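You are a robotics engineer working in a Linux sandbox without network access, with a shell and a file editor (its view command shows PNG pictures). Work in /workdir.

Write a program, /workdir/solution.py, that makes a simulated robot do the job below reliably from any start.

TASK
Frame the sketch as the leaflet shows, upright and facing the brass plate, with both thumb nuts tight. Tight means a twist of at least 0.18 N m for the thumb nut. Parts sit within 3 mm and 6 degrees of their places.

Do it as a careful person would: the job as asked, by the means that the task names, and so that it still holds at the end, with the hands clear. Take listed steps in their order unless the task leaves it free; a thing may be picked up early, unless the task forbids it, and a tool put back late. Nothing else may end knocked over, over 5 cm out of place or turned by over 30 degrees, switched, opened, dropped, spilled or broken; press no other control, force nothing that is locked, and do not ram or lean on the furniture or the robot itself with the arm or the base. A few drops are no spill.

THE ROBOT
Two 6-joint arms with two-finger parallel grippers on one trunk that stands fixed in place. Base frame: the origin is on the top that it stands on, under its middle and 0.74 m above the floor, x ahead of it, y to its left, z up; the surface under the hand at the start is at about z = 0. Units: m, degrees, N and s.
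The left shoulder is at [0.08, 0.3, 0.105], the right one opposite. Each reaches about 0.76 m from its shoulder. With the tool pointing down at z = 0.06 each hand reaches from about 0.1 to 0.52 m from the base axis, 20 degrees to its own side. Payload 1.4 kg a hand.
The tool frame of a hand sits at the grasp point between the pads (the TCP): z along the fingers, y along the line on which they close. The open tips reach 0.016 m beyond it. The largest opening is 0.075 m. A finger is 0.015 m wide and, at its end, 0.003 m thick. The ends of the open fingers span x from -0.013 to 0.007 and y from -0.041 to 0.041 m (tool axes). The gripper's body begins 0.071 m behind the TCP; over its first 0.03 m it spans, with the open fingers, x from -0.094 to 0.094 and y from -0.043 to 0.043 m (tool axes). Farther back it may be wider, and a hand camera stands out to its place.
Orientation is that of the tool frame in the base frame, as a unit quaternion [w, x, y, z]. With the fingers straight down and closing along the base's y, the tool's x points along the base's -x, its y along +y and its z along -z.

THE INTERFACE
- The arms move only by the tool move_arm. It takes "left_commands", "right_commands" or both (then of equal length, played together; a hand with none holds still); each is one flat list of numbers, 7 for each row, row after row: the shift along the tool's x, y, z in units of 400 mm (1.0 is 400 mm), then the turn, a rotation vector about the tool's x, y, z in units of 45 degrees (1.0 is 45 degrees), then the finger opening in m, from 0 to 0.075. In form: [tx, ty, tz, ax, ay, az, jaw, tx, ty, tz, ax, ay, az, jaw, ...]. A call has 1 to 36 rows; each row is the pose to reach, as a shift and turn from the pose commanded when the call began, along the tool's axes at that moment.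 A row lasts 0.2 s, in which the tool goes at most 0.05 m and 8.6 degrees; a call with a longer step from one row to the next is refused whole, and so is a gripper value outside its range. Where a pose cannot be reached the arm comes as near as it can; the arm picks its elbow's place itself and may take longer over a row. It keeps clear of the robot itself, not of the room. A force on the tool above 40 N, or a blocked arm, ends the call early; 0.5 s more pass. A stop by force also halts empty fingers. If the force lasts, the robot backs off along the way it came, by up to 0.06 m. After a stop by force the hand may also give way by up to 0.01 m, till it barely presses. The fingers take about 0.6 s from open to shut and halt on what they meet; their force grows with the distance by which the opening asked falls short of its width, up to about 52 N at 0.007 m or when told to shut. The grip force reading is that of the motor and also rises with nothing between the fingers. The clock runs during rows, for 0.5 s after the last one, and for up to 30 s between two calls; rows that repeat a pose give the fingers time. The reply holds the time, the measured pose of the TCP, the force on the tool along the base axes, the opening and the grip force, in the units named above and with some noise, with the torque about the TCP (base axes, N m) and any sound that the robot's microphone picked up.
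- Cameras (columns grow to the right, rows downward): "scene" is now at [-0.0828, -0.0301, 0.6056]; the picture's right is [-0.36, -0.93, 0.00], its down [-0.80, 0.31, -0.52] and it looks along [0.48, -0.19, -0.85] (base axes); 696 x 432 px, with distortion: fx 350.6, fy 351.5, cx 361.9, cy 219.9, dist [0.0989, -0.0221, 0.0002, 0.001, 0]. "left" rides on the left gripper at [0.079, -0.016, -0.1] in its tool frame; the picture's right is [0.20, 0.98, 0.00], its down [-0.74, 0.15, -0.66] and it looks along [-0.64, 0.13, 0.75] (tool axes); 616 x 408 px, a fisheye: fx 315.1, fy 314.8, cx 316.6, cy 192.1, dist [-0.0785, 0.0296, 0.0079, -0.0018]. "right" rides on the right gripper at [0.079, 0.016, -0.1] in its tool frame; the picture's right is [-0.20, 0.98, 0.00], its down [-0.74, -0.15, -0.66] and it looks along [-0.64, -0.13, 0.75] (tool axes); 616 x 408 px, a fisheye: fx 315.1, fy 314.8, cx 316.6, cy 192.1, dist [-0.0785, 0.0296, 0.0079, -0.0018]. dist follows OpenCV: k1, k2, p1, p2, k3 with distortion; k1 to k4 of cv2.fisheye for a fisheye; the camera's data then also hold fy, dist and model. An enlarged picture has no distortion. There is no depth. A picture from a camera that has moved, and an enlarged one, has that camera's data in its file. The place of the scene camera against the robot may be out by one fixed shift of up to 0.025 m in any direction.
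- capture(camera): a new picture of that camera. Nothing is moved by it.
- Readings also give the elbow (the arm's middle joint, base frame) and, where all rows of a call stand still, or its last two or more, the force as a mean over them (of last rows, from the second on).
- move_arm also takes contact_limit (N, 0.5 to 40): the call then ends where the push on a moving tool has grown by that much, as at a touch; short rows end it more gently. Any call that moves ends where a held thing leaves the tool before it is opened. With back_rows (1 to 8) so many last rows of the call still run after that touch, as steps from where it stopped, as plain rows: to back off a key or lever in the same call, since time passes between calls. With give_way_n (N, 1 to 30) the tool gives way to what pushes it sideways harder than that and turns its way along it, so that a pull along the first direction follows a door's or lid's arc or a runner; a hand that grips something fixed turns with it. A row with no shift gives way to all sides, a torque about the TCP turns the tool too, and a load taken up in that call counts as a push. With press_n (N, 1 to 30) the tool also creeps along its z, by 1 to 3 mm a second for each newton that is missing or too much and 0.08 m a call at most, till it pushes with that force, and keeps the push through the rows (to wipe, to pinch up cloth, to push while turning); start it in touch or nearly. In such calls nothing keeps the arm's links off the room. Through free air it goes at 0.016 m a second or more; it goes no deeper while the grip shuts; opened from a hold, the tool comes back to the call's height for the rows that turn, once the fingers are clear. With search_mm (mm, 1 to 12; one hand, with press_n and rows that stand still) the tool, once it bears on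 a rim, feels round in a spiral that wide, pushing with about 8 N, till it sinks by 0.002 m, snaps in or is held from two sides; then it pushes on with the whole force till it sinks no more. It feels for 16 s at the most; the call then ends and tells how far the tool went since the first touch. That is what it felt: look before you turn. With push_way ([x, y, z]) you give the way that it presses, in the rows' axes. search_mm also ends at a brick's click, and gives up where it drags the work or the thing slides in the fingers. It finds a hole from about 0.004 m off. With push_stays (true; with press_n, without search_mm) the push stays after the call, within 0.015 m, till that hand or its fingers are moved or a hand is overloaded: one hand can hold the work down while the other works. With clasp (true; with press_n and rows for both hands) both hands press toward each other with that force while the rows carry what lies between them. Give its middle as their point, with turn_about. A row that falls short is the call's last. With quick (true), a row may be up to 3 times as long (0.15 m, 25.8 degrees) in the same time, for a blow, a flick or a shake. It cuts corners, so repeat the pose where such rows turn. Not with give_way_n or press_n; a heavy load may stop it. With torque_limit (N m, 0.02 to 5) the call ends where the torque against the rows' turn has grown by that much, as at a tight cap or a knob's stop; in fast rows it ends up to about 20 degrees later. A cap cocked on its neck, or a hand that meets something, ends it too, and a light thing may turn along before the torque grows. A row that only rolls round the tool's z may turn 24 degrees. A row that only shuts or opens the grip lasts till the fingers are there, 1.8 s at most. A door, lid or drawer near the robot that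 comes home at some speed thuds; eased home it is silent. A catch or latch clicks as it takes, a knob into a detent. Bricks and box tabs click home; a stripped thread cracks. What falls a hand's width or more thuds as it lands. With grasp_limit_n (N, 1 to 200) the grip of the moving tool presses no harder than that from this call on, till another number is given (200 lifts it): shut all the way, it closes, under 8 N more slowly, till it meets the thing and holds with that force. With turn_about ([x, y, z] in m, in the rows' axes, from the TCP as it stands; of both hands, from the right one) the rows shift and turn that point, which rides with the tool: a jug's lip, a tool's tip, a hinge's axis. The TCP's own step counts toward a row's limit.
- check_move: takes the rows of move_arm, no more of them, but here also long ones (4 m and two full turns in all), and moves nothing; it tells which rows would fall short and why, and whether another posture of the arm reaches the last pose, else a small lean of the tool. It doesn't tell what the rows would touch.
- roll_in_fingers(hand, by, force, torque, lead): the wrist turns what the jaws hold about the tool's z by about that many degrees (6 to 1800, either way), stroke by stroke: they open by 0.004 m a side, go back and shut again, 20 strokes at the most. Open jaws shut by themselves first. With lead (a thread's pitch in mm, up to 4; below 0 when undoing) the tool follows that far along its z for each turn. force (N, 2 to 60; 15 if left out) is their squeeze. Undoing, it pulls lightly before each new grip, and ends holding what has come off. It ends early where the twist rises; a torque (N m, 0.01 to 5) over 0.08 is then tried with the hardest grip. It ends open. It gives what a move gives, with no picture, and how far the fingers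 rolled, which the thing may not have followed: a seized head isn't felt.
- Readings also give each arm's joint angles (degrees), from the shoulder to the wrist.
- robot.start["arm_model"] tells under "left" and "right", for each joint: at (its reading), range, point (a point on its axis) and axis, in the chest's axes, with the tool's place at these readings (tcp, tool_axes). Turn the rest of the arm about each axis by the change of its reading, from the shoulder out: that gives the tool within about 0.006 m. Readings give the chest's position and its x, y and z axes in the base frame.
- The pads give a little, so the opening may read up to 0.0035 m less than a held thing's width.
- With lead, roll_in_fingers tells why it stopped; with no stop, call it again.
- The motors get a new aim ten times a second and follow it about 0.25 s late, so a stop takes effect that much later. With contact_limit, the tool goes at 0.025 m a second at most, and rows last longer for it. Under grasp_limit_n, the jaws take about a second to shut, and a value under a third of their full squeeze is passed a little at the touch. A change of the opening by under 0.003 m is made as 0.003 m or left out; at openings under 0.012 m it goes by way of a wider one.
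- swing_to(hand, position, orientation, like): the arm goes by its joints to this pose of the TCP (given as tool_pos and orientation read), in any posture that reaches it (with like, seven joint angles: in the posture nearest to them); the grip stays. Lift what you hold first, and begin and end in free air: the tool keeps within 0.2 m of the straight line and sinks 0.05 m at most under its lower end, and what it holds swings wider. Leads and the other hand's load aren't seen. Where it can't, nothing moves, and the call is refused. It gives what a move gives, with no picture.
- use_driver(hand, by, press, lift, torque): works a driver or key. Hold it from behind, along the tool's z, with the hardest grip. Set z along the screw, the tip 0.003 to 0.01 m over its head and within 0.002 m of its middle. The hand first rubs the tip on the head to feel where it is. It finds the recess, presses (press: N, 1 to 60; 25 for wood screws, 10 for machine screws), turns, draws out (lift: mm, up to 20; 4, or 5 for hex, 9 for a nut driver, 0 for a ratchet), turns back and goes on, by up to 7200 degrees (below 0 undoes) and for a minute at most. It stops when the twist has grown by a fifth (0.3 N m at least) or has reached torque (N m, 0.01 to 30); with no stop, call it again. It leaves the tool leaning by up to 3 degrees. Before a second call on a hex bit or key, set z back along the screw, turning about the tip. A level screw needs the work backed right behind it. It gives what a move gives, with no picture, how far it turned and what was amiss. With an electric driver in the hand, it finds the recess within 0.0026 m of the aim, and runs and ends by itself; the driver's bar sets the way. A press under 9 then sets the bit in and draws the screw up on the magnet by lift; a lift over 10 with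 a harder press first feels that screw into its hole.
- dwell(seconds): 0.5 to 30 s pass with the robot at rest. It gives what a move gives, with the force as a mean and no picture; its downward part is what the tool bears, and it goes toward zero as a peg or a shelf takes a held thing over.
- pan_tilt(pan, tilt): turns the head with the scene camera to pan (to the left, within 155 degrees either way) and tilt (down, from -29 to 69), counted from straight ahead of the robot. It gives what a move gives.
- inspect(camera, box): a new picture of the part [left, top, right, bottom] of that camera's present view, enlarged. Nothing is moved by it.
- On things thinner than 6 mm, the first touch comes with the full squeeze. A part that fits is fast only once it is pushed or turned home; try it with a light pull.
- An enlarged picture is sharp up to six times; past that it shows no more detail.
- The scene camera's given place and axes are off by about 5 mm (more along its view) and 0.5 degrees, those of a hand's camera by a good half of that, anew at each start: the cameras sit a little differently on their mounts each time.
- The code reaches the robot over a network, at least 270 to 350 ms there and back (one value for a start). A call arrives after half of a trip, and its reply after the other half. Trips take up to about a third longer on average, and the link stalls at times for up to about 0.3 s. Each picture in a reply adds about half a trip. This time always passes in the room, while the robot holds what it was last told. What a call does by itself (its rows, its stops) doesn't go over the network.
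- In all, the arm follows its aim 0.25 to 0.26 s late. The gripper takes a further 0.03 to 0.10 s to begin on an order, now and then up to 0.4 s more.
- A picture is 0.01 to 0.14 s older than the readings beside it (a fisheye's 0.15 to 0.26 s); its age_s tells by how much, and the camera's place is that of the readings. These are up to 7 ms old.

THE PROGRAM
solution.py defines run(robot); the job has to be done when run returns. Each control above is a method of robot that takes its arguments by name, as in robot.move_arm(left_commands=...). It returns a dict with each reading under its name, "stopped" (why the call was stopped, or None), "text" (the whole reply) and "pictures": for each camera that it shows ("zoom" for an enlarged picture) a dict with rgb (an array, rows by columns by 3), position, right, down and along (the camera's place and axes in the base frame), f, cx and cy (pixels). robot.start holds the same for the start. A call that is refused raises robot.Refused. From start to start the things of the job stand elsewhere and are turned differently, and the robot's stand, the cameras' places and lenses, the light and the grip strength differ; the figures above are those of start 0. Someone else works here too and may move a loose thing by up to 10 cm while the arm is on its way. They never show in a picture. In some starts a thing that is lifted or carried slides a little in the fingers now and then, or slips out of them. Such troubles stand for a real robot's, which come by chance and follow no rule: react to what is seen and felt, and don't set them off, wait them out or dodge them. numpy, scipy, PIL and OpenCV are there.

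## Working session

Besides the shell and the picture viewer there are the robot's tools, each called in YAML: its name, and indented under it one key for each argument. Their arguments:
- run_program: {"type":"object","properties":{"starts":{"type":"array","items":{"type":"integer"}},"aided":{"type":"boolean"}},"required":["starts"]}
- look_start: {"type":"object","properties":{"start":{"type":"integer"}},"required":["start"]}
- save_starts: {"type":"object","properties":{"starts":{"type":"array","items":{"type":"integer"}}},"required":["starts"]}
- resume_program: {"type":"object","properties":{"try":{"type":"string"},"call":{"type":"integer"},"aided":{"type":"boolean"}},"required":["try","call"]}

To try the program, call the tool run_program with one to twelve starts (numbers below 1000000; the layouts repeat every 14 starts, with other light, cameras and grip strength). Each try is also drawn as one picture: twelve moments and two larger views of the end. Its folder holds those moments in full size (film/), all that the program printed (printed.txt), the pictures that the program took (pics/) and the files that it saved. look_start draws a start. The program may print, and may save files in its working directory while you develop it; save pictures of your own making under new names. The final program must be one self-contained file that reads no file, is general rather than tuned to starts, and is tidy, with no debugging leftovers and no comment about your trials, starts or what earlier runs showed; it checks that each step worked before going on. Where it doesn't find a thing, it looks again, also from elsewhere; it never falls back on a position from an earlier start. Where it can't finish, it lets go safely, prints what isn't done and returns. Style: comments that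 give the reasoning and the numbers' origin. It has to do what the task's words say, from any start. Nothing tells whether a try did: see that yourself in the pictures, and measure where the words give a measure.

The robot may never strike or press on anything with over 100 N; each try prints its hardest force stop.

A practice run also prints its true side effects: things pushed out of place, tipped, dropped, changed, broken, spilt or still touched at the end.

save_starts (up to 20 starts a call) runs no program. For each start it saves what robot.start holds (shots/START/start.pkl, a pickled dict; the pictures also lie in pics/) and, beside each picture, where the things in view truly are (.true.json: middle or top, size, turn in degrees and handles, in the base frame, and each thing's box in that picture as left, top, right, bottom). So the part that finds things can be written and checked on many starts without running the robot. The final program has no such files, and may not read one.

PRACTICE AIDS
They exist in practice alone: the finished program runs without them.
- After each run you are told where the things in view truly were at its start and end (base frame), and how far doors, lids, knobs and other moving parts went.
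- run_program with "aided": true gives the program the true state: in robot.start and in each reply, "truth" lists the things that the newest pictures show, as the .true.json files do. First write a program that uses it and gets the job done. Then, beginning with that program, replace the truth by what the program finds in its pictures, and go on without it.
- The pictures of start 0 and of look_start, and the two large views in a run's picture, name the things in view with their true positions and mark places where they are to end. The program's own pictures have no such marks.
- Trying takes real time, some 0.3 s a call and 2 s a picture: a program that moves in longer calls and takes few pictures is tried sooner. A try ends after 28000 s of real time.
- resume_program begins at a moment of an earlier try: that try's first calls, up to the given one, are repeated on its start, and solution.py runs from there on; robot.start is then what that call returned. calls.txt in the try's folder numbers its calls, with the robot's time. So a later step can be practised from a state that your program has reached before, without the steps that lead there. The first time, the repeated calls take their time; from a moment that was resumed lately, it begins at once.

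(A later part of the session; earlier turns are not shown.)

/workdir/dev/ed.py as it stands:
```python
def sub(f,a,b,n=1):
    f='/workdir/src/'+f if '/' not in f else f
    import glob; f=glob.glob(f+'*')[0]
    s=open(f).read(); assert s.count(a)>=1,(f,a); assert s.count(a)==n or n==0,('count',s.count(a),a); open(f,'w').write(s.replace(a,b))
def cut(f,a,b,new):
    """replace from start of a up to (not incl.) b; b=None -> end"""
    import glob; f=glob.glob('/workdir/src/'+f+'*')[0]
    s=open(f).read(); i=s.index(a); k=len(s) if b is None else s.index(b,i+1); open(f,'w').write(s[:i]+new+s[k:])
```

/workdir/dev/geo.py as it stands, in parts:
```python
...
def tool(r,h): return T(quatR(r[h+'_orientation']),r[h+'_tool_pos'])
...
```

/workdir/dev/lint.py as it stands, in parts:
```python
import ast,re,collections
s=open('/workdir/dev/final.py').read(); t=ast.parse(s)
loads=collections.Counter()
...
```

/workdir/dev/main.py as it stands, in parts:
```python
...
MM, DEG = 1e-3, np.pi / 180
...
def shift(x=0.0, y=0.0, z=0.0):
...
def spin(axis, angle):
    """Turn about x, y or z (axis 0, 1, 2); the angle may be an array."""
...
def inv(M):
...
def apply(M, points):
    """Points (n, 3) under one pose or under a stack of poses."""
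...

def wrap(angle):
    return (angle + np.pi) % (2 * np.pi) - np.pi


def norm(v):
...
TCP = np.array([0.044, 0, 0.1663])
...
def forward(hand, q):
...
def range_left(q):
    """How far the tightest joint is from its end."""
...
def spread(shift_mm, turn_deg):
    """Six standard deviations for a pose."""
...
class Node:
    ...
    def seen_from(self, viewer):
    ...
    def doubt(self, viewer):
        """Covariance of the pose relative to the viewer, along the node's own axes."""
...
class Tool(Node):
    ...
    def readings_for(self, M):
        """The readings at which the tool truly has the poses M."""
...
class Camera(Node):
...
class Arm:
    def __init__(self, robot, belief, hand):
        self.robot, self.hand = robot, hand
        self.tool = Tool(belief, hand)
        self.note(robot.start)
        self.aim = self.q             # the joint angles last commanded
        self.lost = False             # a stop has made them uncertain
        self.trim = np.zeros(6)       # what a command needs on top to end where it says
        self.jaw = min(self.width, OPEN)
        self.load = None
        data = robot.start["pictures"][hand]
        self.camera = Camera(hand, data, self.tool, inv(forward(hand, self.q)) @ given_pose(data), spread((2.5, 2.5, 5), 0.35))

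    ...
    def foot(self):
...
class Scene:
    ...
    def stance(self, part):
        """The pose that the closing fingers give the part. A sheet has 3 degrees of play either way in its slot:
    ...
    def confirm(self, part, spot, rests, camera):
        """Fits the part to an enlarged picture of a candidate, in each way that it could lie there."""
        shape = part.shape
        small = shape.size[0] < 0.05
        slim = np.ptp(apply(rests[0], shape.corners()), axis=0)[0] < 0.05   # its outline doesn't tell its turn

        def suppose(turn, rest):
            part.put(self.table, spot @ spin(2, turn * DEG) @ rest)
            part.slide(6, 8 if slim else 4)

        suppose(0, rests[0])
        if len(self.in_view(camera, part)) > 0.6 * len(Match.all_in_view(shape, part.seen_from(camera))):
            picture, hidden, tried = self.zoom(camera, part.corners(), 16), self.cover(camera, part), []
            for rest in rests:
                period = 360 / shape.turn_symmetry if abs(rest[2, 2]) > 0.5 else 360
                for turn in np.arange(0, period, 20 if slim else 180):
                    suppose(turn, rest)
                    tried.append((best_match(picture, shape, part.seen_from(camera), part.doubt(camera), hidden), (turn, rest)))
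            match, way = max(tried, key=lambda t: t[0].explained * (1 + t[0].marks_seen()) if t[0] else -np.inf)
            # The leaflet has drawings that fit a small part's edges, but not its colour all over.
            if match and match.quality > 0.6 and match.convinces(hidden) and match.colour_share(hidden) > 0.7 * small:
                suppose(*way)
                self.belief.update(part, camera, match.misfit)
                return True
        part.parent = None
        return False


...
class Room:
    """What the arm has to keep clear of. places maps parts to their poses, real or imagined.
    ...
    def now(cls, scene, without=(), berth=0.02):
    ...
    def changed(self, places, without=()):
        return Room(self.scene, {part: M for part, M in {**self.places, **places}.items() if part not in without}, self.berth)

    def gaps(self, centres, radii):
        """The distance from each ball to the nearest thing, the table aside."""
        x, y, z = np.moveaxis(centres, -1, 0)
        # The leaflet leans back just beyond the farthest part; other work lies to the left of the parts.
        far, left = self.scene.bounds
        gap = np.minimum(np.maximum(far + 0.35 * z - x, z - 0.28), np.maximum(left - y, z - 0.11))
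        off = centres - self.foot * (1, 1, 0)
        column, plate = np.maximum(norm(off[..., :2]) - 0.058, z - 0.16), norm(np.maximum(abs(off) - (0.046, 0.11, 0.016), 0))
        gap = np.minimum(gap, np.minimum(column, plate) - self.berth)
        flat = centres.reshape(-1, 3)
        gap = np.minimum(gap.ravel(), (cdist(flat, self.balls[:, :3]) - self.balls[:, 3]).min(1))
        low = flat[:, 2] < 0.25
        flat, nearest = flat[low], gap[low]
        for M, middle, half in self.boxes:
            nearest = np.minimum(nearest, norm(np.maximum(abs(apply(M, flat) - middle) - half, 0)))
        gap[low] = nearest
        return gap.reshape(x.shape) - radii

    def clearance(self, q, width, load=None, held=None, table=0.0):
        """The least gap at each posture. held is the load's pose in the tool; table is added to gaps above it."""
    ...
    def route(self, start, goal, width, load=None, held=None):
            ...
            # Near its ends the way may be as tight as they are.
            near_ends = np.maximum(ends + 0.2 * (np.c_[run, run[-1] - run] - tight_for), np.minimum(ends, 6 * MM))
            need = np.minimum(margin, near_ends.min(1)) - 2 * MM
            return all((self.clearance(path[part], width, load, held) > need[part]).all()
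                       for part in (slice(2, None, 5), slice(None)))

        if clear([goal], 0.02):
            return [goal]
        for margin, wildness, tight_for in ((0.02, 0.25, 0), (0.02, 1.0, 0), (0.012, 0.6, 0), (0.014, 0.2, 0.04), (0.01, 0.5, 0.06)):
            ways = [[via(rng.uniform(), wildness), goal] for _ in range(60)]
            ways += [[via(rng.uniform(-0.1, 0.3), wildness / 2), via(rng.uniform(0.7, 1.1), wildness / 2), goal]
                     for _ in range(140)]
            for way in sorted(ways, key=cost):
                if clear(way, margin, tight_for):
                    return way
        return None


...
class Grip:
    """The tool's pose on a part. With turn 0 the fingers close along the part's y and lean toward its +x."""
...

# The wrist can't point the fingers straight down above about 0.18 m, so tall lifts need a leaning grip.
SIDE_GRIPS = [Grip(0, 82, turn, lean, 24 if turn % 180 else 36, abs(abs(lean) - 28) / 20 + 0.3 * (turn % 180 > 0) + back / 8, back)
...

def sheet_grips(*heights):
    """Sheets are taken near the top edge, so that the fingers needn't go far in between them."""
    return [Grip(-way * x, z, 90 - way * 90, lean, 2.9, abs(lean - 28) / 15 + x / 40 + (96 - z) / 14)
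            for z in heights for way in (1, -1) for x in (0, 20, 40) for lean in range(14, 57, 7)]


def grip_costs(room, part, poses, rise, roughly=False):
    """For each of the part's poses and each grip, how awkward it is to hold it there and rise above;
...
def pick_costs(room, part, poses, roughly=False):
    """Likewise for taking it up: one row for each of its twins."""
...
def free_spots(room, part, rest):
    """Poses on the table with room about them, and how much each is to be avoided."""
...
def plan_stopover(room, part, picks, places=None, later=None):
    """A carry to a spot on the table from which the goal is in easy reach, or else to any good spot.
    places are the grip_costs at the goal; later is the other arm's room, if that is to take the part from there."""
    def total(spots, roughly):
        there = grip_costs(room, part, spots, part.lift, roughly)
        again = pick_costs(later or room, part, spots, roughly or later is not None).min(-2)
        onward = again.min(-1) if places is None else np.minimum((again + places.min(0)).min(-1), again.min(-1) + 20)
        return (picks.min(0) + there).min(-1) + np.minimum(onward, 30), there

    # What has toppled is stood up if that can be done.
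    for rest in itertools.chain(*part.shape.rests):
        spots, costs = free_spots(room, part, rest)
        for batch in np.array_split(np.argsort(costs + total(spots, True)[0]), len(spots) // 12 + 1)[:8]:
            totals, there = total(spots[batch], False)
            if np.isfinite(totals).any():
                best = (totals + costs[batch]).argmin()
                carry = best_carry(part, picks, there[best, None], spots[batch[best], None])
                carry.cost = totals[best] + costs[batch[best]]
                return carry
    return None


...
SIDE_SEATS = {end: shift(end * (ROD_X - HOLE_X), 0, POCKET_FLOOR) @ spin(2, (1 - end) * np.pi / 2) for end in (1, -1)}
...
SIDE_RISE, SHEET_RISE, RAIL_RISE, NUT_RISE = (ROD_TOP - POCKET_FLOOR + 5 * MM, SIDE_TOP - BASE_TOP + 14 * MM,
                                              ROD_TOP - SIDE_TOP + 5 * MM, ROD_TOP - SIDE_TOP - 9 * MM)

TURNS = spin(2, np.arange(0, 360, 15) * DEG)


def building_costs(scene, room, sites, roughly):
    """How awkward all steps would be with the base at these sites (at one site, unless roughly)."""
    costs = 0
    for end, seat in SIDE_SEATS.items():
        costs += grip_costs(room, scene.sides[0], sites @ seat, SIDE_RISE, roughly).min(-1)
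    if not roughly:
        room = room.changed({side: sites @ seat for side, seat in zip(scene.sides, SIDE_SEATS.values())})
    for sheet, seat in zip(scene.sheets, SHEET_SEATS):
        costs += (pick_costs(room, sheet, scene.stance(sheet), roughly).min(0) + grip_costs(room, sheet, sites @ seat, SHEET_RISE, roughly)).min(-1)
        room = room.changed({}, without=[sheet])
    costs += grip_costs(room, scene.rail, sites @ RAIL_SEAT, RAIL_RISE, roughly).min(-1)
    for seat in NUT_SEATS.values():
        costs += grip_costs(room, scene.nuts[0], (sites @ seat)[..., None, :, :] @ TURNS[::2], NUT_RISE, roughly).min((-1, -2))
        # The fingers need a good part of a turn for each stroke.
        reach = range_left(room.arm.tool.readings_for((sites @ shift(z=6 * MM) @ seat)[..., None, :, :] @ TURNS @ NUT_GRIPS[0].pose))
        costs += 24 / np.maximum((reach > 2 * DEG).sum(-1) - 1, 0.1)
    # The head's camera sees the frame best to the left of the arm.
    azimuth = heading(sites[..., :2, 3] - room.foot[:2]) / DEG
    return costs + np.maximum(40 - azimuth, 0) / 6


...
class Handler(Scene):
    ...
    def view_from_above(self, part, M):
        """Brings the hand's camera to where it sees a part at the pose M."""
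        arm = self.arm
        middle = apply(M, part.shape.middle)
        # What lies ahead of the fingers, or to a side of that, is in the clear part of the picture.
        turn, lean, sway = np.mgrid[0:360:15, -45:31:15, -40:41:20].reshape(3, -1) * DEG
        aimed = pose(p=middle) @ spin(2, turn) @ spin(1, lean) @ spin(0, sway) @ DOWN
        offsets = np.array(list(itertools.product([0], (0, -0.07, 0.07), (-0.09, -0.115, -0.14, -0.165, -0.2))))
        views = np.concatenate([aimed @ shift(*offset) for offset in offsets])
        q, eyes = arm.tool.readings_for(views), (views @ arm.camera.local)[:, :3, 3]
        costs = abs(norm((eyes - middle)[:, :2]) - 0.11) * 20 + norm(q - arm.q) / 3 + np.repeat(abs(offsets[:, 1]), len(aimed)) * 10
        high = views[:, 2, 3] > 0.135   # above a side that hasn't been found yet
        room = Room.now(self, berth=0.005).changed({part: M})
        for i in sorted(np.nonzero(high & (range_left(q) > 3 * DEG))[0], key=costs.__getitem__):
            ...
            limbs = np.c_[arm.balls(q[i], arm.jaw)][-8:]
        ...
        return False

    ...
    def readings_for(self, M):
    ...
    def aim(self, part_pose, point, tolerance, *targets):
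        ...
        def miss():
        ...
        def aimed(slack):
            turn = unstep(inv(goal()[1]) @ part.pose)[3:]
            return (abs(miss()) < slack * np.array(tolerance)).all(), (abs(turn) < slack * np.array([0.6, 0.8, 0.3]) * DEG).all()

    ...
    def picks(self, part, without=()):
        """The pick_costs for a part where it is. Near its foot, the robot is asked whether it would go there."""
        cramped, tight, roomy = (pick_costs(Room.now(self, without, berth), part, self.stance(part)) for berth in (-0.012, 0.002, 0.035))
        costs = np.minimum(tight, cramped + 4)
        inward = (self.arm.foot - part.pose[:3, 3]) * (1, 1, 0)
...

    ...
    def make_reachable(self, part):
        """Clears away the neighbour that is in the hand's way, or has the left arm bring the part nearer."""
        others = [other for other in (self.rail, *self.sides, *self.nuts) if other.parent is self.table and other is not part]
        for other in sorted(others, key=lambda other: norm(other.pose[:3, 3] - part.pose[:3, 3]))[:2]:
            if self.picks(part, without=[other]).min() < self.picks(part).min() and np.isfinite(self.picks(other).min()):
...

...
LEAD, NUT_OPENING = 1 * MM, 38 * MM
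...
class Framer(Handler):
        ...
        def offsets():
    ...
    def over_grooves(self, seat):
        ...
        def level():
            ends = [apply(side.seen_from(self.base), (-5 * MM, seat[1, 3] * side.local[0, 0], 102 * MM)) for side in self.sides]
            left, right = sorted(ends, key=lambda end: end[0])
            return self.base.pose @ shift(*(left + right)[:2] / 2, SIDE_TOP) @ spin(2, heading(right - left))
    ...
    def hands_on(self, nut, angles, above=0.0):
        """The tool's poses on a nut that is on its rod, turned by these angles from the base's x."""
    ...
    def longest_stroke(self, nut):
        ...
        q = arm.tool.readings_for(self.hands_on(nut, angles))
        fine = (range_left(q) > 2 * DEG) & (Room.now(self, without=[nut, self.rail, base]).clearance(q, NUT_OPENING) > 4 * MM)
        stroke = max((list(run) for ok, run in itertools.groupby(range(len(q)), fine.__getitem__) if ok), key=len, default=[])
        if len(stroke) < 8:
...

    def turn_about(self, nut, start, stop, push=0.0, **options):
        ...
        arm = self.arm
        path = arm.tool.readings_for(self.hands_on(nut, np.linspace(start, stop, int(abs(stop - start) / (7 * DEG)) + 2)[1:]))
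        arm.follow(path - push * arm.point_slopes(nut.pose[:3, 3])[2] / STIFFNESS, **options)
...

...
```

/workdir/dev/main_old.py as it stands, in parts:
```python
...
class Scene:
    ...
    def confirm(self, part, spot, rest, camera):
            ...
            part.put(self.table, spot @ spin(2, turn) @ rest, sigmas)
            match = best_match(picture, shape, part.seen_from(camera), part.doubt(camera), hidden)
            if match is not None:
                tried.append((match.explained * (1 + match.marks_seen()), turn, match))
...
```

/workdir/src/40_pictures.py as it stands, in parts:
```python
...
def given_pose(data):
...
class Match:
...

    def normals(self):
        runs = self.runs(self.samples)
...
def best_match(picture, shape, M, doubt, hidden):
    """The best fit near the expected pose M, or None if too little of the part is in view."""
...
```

run_program:
  starts: [101,102,103,104]

```text
start 101: the program ran to its end; ended at 1687 s after 750 calls; force stops 0; side effects: none; picture: runs/047_start101/film.png
truly, at the start (base frame, m): frame base middle [0.219, -0.157, 0.073], turned -75.0 degrees; frame side middle [0.429, -0.372, 0.051], turned 50.0 degrees; frame side middle [0.234, -0.317, 0.051], turned 170.0 degrees; ball and cone sketch middle [0.427, -0.152, 0.053], turned -67.0 degrees; window mount middle [0.39, -0.168, 0.053], turned -67.0 degrees; acrylic pane middle [0.354, -0.183, 0.053], turned -67.0 degrees; top rail middle [0.264, 0.085, 0.007], turned -29.0 degrees; thumb nut middle [0.289, -0.428, 0.009], turned -125.0 degrees; thumb nut middle [0.333, -0.363, 0.009], turned -154.0 degrees; manikin chest middle [0.351, 0.31, 0.05], turned -90.0 degrees; manikin forearm middle [0.281, 0.277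, 0.052], turned -90.0 degrees; manikin forearm middle [0.281, 0.347, 0.052], turned -90.0 degrees; manikin thigh middle [0.351, 0.425, 0.05], turned -90.0 degrees; peg board middle [0.283, 0.35, 0.021], turned -90.0 degrees; manikin shin middle [0.288, 0.425, 0.05], turned -90.0 degrees; sheet rack middle [0.388, -0.169, 0.012], turned -67.0 degrees
truly, at the end (base frame, m): frame base middle [0.15, -0.023, 0.073], turned -120.0 degrees; frame side middle [0.188, 0.043, 0.067], turned 60.0 degrees; frame side middle [0.112, -0.089, 0.067], turned -120.0 degrees; ball and cone sketch middle [0.16, -0.029, 0.068], turned -120.0 degrees; window mount middle [0.15, -0.023, 0.068], turned -120.0 degrees; acrylic pane middle [0.14, -0.018, 0.068], turned -120.0 degrees; top rail middle [0.149, -0.023, 0.125], turned 60.0 degrees; thumb nut middle [0.189, 0.046, 0.141], turned -67.0 degrees; thumb nut middle [0.111, -0.092, 0.141], turned -127.0 degrees; manikin chest middle [0.351, 0.31, 0.05], turned -90.0 degrees; manikin forearm middle [0.281, 0.277, 0.052], turned -90.0 degrees; manikin forearm middle [0.281, 0.347, 0.052], turned -90.0 degrees; manikin thigh middle [0.351, 0.425, 0.05], turned -90.0 degrees; peg board middle [0.283, 0.35, 0.021], turned -90.0 degrees; manikin shin middle [0.288, 0.425, 0.05], turned -90.0 degrees; manikin upper arm middle [0.213, 0.313, 0.033], turned -90.0 degrees
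the fingers didn't get down to the side; trying again

start 102: the program ran to its end; ended at 1833 s after 838 calls; force stops 0; side effects: none; picture: runs/047_start102/film.png
truly, at the start (base frame, m): frame base middle [0.195, -0.215, 0.073], turned -91.0 degrees; frame side middle [0.004, -0.403, 0.051], turned -155.0 degrees; frame side middle [0.42, -0.218, 0.051], turned -141.0 degrees; ball and cone sketch middle [0.368, -0.342, 0.053], turned -89.0 degrees; window mount middle [0.328, -0.343, 0.053], turned -89.0 degrees; acrylic pane middle [0.288, -0.343, 0.053], turned -89.0 degrees; top rail middle [0.319, -0.024, 0.007], turned -65.0 degrees; thumb nut middle [0.282, -0.489, 0.009], turned 106.0 degrees; manikin thigh middle [0.351, 0.325, 0.05], turned -90.0 degrees; manikin chest middle [0.351, 0.21, 0.05], turned -90.0 degrees; manikin shin middle [0.288, 0.325, 0.05], turned -90.0 degrees; sheet rack middle [0.325, -0.343, 0.012], turned -89.0 degrees; manikin forearm middle [0.281, 0.247, 0.052], turned -90.0 degrees; peg board middle [0.283, 0.25, 0.021], turned -90.0 degrees; manikin forearm middle [0.281, 0.177, 0.052], turned -90.0 degrees; framing leaflet middle [0.589, -0.28, 0.133], turned -90.0 degrees
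truly, at the end (base frame, m): frame base middle [0.168, -0.033, 0.073], turned -90.0 degrees; frame side middle [0.168, -0.109, 0.067], turned -91.0 degrees; frame side middle [0.169, 0.043, 0.067], turned 90.0 degrees; ball and cone sketch middle [0.18, -0.033, 0.068], turned -90.0 degrees; window mount middle [0.169, -0.032, 0.068], turned -90.0 degrees; acrylic pane middle [0.158, -0.032, 0.068], turned -90.0 degrees; top rail middle [0.168, -0.032, 0.125], turned -90.0 degrees; thumb nut middle [0.168, 0.046, 0.141], turned -156.0 degrees; thumb nut middle [0.168, -0.112, 0.141], turned -26.0 degrees; manikin thigh middle [0.351, 0.325, 0.05], turned -90.0 degrees; manikin chest middle [0.351, 0.21, 0.05], turned -90.0 degrees; manikin shin middle [0.288, 0.325, 0.05], turned -90.0 degrees; manikin forearm middle [0.281, 0.247, 0.052], turned -90.0 degrees; peg board middle [0.283, 0.25, 0.021], turned -90.0 degrees; manikin forearm middle [0.281, 0.177, 0.052], turned -90.0 degrees; manikin upper arm middle [0.213, 0.213, 0.033], turned -90.0 degrees

start 103: the program ran to its end; ended at 1661 s after 762 calls; force stops 0; side effects: none; picture: runs/047_start103/film.png
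truly, at the start (base frame, m): frame base middle [0.241, -0.283, 0.073], turned 177.0 degrees; frame side middle [0.33, -0.489, 0.051], turned 134.0 degrees; frame side middle [0.216, -0.111, 0.051], turned 35.0 degrees; ball and cone sketch middle [0.383, -0.116, 0.053], turned -81.0 degrees; window mount middle [0.343, -0.122, 0.053], turned -81.0 degrees; acrylic pane middle [0.304, -0.129, 0.053], turned -81.0 degrees; top rail middle [0.26, 0.055, 0.007], turned 3.0 degrees; thumb nut middle [0.421, -0.37, 0.009], turned 178.0 degrees; manikin chest middle [0.351, 0.31, 0.05], turned -90.0 degrees; manikin forearm middle [0.281, 0.277, 0.052], turned -90.0 degrees; manikin forearm middle [0.281, 0.347, 0.052], turned -90.0 degrees; manikin thigh middle [0.351, 0.425, 0.05], turned -90.0 degrees; peg board middle [0.283, 0.35, 0.021], turned -90.0 degrees; manikin shin middle [0.288, 0.425, 0.05], turned -90.0 degrees; manikin upper arm middle [0.213, 0.313, 0.033], turned -90.0 degrees; sheet rack middle [0.341, -0.122, 0.012], turned -81.0 degrees
truly, at the end (base frame, m): frame base middle [0.185, -0.029, 0.073], turned -138.0 degrees; frame side middle [0.241, 0.022, 0.067], turned 43.0 degrees; frame side middle [0.128, -0.079, 0.067], turned -139.0 degrees; ball and cone sketch middle [0.192, -0.038, 0.068], turned -138.0 degrees; window mount middle [0.185, -0.028, 0.068], turned -138.0 degrees; acrylic pane middle [0.178, -0.021, 0.068], turned -138.0 degrees; top rail middle [0.185, -0.028, 0.125], turned 41.0 degrees; thumb nut middle [0.126, -0.081, 0.141], turned -138.0 degrees; thumb nut middle [0.244, 0.024, 0.141], turned -173.0 degrees; manikin chest middle [0.351, 0.31, 0.05], turned -90.0 degrees; manikin forearm middle [0.281, 0.277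, 0.052], turned -90.0 degrees; manikin forearm middle [0.281, 0.347, 0.052], turned -90.0 degrees; manikin thigh middle [0.351, 0.425, 0.05], turned -90.0 degrees; peg board middle [0.283, 0.35, 0.021], turned -90.0 degrees; manikin shin middle [0.288, 0.425, 0.05], turned -90.0 degrees; manikin upper arm middle [0.213, 0.313, 0.033], turned -90.0 degrees

start 104: the program ran to its end; ended at 1592 s after 737 calls; force stops 0; side effects: none; picture: runs/047_start104/film.png
truly, at the start (base frame, m): frame base middle [0.202, -0.179, 0.073], turned -87.0 degrees; frame side middle [0.219, -0.386, 0.051], turned 120.0 degrees; frame side middle [0.282, -0.356, 0.051], turned -87.0 degrees; ball and cone sketch middle [0.37, -0.124, 0.053], turned -93.0 degrees; window mount middle [0.33, -0.122, 0.053], turned -93.0 degrees; acrylic pane middle [0.29, -0.12, 0.053], turned -93.0 degrees; top rail middle [0.231, 0.046, 0.007], turned -162.0 degrees; thumb nut middle [0.363, -0.361, 0.009], turned 43.0 degrees; thumb nut middle [0.096, -0.126, 0.009], turned -74.0 degrees; manikin chest middle [0.301, 0.26, 0.05], turned -90.0 degrees; manikin thigh middle [0.301, 0.375, 0.05], turned -90.0 degrees; framing leaflet middle [0.551, -0.222, 0.133], turned -97.0 degrees; manikin forearm middle [0.231, 0.297, 0.052], turned -90.0 degrees; manikin shin middle [0.238, 0.375, 0.05], turned -90.0 degrees; manikin forearm middle [0.231, 0.227, 0.052], turned -90.0 degrees; peg board middle [0.233, 0.3, 0.021], turned -90.0 degrees
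truly, at the end (base frame, m): frame base middle [0.188, -0.044, 0.073], turned -96.0 degrees; frame side middle [0.18, -0.12, 0.067], turned -97.0 degrees; frame side middle [0.196, 0.031, 0.067], turned 85.0 degrees; ball and cone sketch middle [0.199, -0.045, 0.068], turned -96.0 degrees; window mount middle [0.188, -0.044, 0.068], turned -96.0 degrees; acrylic pane middle [0.177, -0.043, 0.068], turned -96.0 degrees; top rail middle [0.188, -0.045, 0.125], turned -96.0 degrees; thumb nut middle [0.196, 0.034, 0.141], turned 115.0 degrees; thumb nut middle [0.18, -0.123, 0.141], turned -129.0 degrees; manikin chest middle [0.301, 0.26, 0.05], turned -90.0 degrees; manikin thigh middle [0.301, 0.375, 0.05], turned -90.0 degrees; manikin forearm middle [0.231, 0.297, 0.052], turned -90.0 degrees; manikin shin middle [0.238, 0.375, 0.05], turned -90.0 degrees; manikin forearm middle [0.231, 0.227, 0.052], turned -90.0 degrees; peg board middle [0.233, 0.3, 0.021], turned -90.0 degrees; manikin leaflet middle [0.519, 0.49, 0.133], turned -90.0 degrees
```

View /workdir/runs/047_start102/film.png

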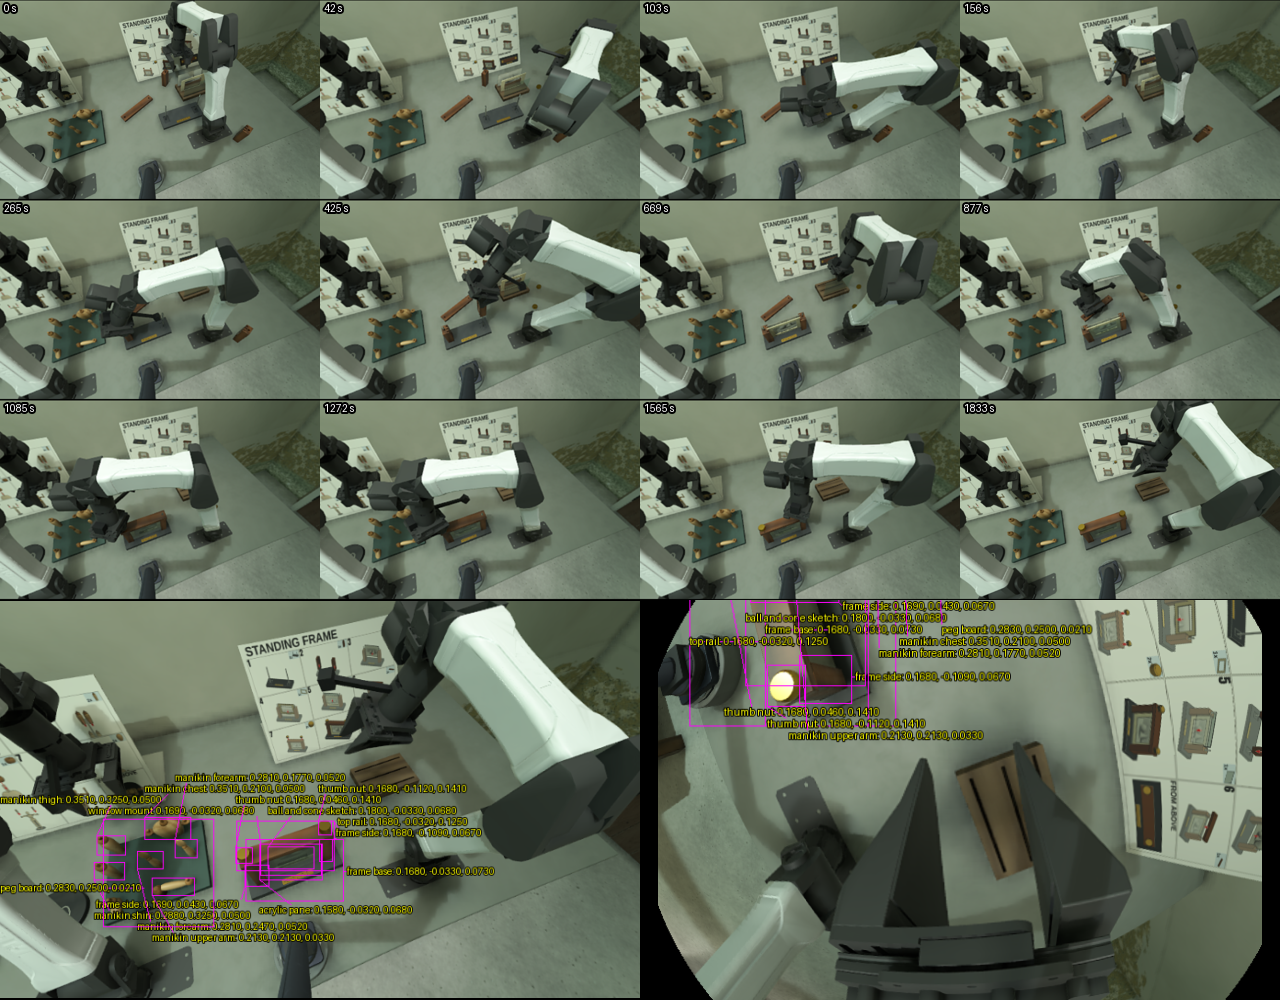

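```bash
cd /workdir; cp solution.py dev/solution_047.py; cat runs/047_start10*/printed.txt; ls runs/047_start102 runs/047_start102/film; tail -5 runs/047_start102/calls.txt
```

```text
the fingers didn't get down to the side; trying again
runs/047_start102:
calls.txt
film
film.png
pics
printed.txt
solution.py

runs/047_start102/film:
00_0s.png
01_42s.png
02_103s.png
03_156s.png
04_265s.png
05_425s.png
06_669s.png
07_877s.png
08_1085s.png
09_1272s.png
10_1565s.png
11_1833s.png
834 1825.0 s move_arm
835 1825.4 s inspect
836 1826.1 s inspect
837 1826.9 s inspect
838 1832.7 s move_arm
```

```bash
cd /workdir && cat > /tmp/e.py <<'E'
import sys; sys.path.insert(0,'/workdir/dev')
from ed import *
cut('10','def wrap(angle):','def norm','')
sub('70','    for end, seat in SIDE_SEATS.items():\n        costs +=','    for seat in SIDE_SEATS.values():\n        costs +=')
sub('80','''            spots, costs = free_spots(room, part, rest)
            q = self''','''            spots, _ = free_spots(room, part, rest)
            q = self''')
sub('50','''        self.camera = Camera(hand, data, self.tool, inv(forward(hand, self.q)) @ given_pose(data), spread((2.5, 2.5, 5), 0.35))''',
'''        mounting = inv(forward(hand, self.q)) @ given_pose(data)
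        self.camera = Camera(hand, data, self.tool, mounting, spread((2.5, 2.5, 5), 0.35))''')
sub('60','''                    tried.append((best_match(picture, shape, part.seen_from(camera), part.doubt(camera), hidden), (turn, rest)))''',
'''                    match = best_match(picture, shape, part.seen_from(camera), part.doubt(camera), hidden)
                    tried.append((match, (turn, rest)))''')
sub('70','''        return Room(self.scene, {part: M for part, M in {**self.places, **places}.items() if part not in without}, self.berth)''',
'''        places = {**self.places, **places}
        return Room(self.scene, {part: M for part, M in places.items() if part not in without}, self.berth)''')
sub('70','''        column, plate = np.maximum(norm(off[..., :2]) - 0.058, z - 0.16), norm(np.maximum(abs(off) - (0.046, 0.11, 0.016), 0))''',
'''        column = np.maximum(norm(off[..., :2]) - 0.058, z - 0.16)
        plate = norm(np.maximum(abs(off) - (0.046, 0.11, 0.016), 0))''')
sub('70','''        for margin, wildness, tight_for in ((0.02, 0.25, 0), (0.02, 1.0, 0), (0.012, 0.6, 0), (0.014, 0.2, 0.04), (0.01, 0.5, 0.06)):''',
'''        for margin, wildness, tight_for in ((0.02, 0.25, 0), (0.02, 1.0, 0), (0.012, 0.6, 0),
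                                            (0.014, 0.2, 0.04), (0.01, 0.5, 0.06)):''')
cut('70','# The wrist can\'t point the fingers straight down','def sheet_grips','''def side_grip(z, turn, lean, cost, back=0):
    """The face with the grooves makes a poorer hold."""
    across_grooves = turn % 180 > 0
    return Grip(0, z, turn, lean, 24 if across_grooves else 36, cost + 0.3 * across_grooves, back)


def low_height(lean):
    """The TCP's height (mm) at which the fingertips, 16 mm beyond it and 12 mm wide, stay 3 mm above the table."""
    return 3 + 16 * np.cos(lean * DEG) + 6 * abs(np.sin(lean * DEG))


QUARTERS = (0, 90, 180, 270)
# The wrist can't point the fingers straight down above about 0.18 m, so tall lifts need a leaning grip.
SIDE_GRIPS = [side_grip(82, turn, lean, abs(abs(lean) - 28) / 20 + back / 8, back)
              for turn in QUARTERS for lean in range(-56, 64, 7) for back in (0, 8)]
# Taken lower down, it can be lifted even from beside the arm's foot.
SIDE_GRIPS += [side_grip(z, turn, lean, (100 - z) / 5) for z in (67, 52) for turn in QUARTERS for lean in range(-28, 29, 14)]
# Straight across its middle, a lying side can be taken anywhere, but not stood up.
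SIDE_GRIPS += [side_grip(51, turn, lean, 12, back=8) for turn in QUARTERS for lean in (-90, 90)]
RAIL_GRIPS = [Grip(x, low_height(lean), turn, lean, 36, abs(lean - 10) / 20 + abs(x) / 25)
              for turn in (0, 180) for x in (-40, -20, 0, 20, 40) for lean in range(-20, 41, 10)]
# Leaning by 15 degrees puts the wrist right above the nut, so that the arm hardly moves while it turns it.
NUT_GRIPS = [Grip(0, low_height(lean), 0, lean, 26, abs(lean - 15) / 6) for lean in (15, 25, 0, -7, -15, -30)]
# A dropped nut may lie on its edge or upside down. Near the table the hand can lean by 47 degrees toward its
# camera and by 43 the other way, so one carry by the fingertips turns the nut over by a quarter.
NUT_GRIPS += [Grip(0, z, 180 * (lean < 0), lean, 26, 8, back=12)
              for z, lean in ((11.5, 47), (11.5, -43), (7, 137), (7, -133))]
# These only take it to where there is room for that: by its knurl, or by its two faces.
NUT_GRIPS += [Grip(0, 7 if abs(lean) > 135 else 10.5, 180 * (lean < 0), lean, 26, 8, back=8)
              for lean in (65, 105, 165, -75, -105, -165)]
NUT_GRIPS += [Grip(0, 9, 0, 90, 18, 8, back=8, roll=roll) for roll in (90, -90)]
# The base is too wide for the jaws. Pinched along its length, a rod bears its weight without swinging.
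BASE_GRIPS = [Grip(x, 100, turn, lean, 6, abs(lean) / 10)
              for x in (-79, 79) for turn in (90, 270) for lean in (-15, 0, 15, 30)]


''')
sub('70','''        costs += (pick_costs(room, sheet, scene.stance(sheet), roughly).min(0) + grip_costs(room, sheet, sites @ seat, SHEET_RISE, roughly)).min(-1)''',
'''        picks = pick_costs(room, sheet, scene.stance(sheet), roughly).min(0)
        costs += (picks + grip_costs(room, sheet, sites @ seat, SHEET_RISE, roughly)).min(-1)''')
sub('70','''        costs += grip_costs(room, scene.nuts[0], (sites @ seat)[..., None, :, :] @ TURNS[::2], NUT_RISE, roughly).min((-1, -2))
        # The fingers need a good part of a turn for each stroke.
        reach = range_left(room.arm.tool.readings_for((sites @ shift(z=6 * MM) @ seat)[..., None, :, :] @ TURNS @ NUT_GRIPS[0].pose))''',
'''        turned = (sites @ seat)[..., None, :, :] @ np.array(scene.nuts[0].shape.twins)
        costs += grip_costs(room, scene.nuts[0], turned[..., ::2, :, :], NUT_RISE, roughly).min((-1, -2))
        # The fingers need a good part of a turn for each stroke.
        reach = range_left(room.arm.tool.readings_for(shift(z=6 * MM) @ turned @ NUT_GRIPS[0].pose))''')
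sub('70','''TURNS = spin(2, np.arange(0, 360, 15) * DEG)


''','')
sub('80','''        costs = abs(norm((eyes - middle)[:, :2]) - 0.11) * 20 + norm(q - arm.q) / 3 + np.repeat(abs(offsets[:, 1]), len(aimed)) * 10''',
'''        costs = abs(norm((eyes - middle)[:, :2]) - 0.11) * 20 + norm(q - arm.q) / 3
        costs += np.repeat(abs(offsets[:, 1]), len(aimed)) * 10''')
sub('80','''            return (abs(miss()) < slack * np.array(tolerance)).all(), (abs(turn) < slack * np.array([0.6, 0.8, 0.3]) * DEG).all()''',
'''            return (abs(miss()) < slack * tolerance).all(), (abs(turn) < slack * np.array([0.6, 0.8, 0.3]) * DEG).all()''')
sub('80','''        cramped, tight, roomy = (pick_costs(Room.now(self, without, berth), part, self.stance(part)) for berth in (-0.012, 0.002, 0.035))''',
'''        cramped, tight, roomy = (pick_costs(Room.now(self, without, berth), part, self.stance(part))
                                 for berth in (-0.012, 0.002, 0.035))''')
sub('80','''        others = [other for other in (self.rail, *self.sides, *self.nuts) if other.parent is self.table and other is not part]''',
'''        others = [other for other in (self.rail, *self.sides, *self.nuts)
                  if other.parent is self.table and other is not part]''')
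sub('90','''            ends = [apply(side.seen_from(self.base), (-5 * MM, seat[1, 3] * side.local[0, 0], 102 * MM)) for side in self.sides]''',
'''            ends = [apply(side.seen_from(self.base), (-5 * MM, seat[1, 3] * side.local[0, 0], 102 * MM))
                    for side in self.sides]''')
sub('90','''        fine = (range_left(q) > 2 * DEG) & (Room.now(self, without=[nut, self.rail, base]).clearance(q, NUT_OPENING) > 4 * MM)
        stroke = max((list(run) for ok, run in itertools.groupby(range(len(q)), fine.__getitem__) if ok), key=len, default=[])''',
'''        gaps = Room.now(self, without=[nut, self.rail, base]).clearance(q, NUT_OPENING)
        fine = (range_left(q) > 2 * DEG) & (gaps > 4 * MM)
        strokes = [list(group) for ok, group in itertools.groupby(range(len(q)), fine.__getitem__) if ok]
        stroke = max(strokes, key=len, default=[])''')
sub('90','''        path = arm.tool.readings_for(self.hands_on(nut, np.linspace(start, stop, int(abs(stop - start) / (7 * DEG)) + 2)[1:]))''',
'''        angles = np.linspace(start, stop, int(abs(stop - start) / (7 * DEG)) + 2)[1:]
        path = arm.tool.readings_for(self.hands_on(nut, angles))''')
E
python /tmp/e.py; python dev/build.py wrap; python dev/lint.py; cat dev/dryall; grep -n "wrap(" dev/dry.py dev/harness.py; (timeout 200 python dev/dry.py 3 | tail -5)
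```

```text
#!/bin/bash
cd /workdir; export OMP_NUM_THREADS=1 OPENBLAS_NUM_THREADS=1; (python dev/dry.py 0 1 2 3 4 5 6 > /tmp/o1 2>&1 & python dev/dry.py 7 8 9 10 11 12 13 >/tmp/o2 2>&1; wait); cat /tmp/o1 /tmp/o2
3 [base c5.1 l0, down r290 az72 turn168 up1] [side c1.0 l28] [side c2.7 l-0, down r270 az-56 turn180 up1, side c0.0 l-28] [sketch c5.0 l-21] [mount c3.3 l-21] [pane c1.0 l-21] [rail c1.9 l-10] [nut c2.6 l15] [stroke 150] [nut c2.6 l15 v0] [stroke 170] rows 3863 27s
```

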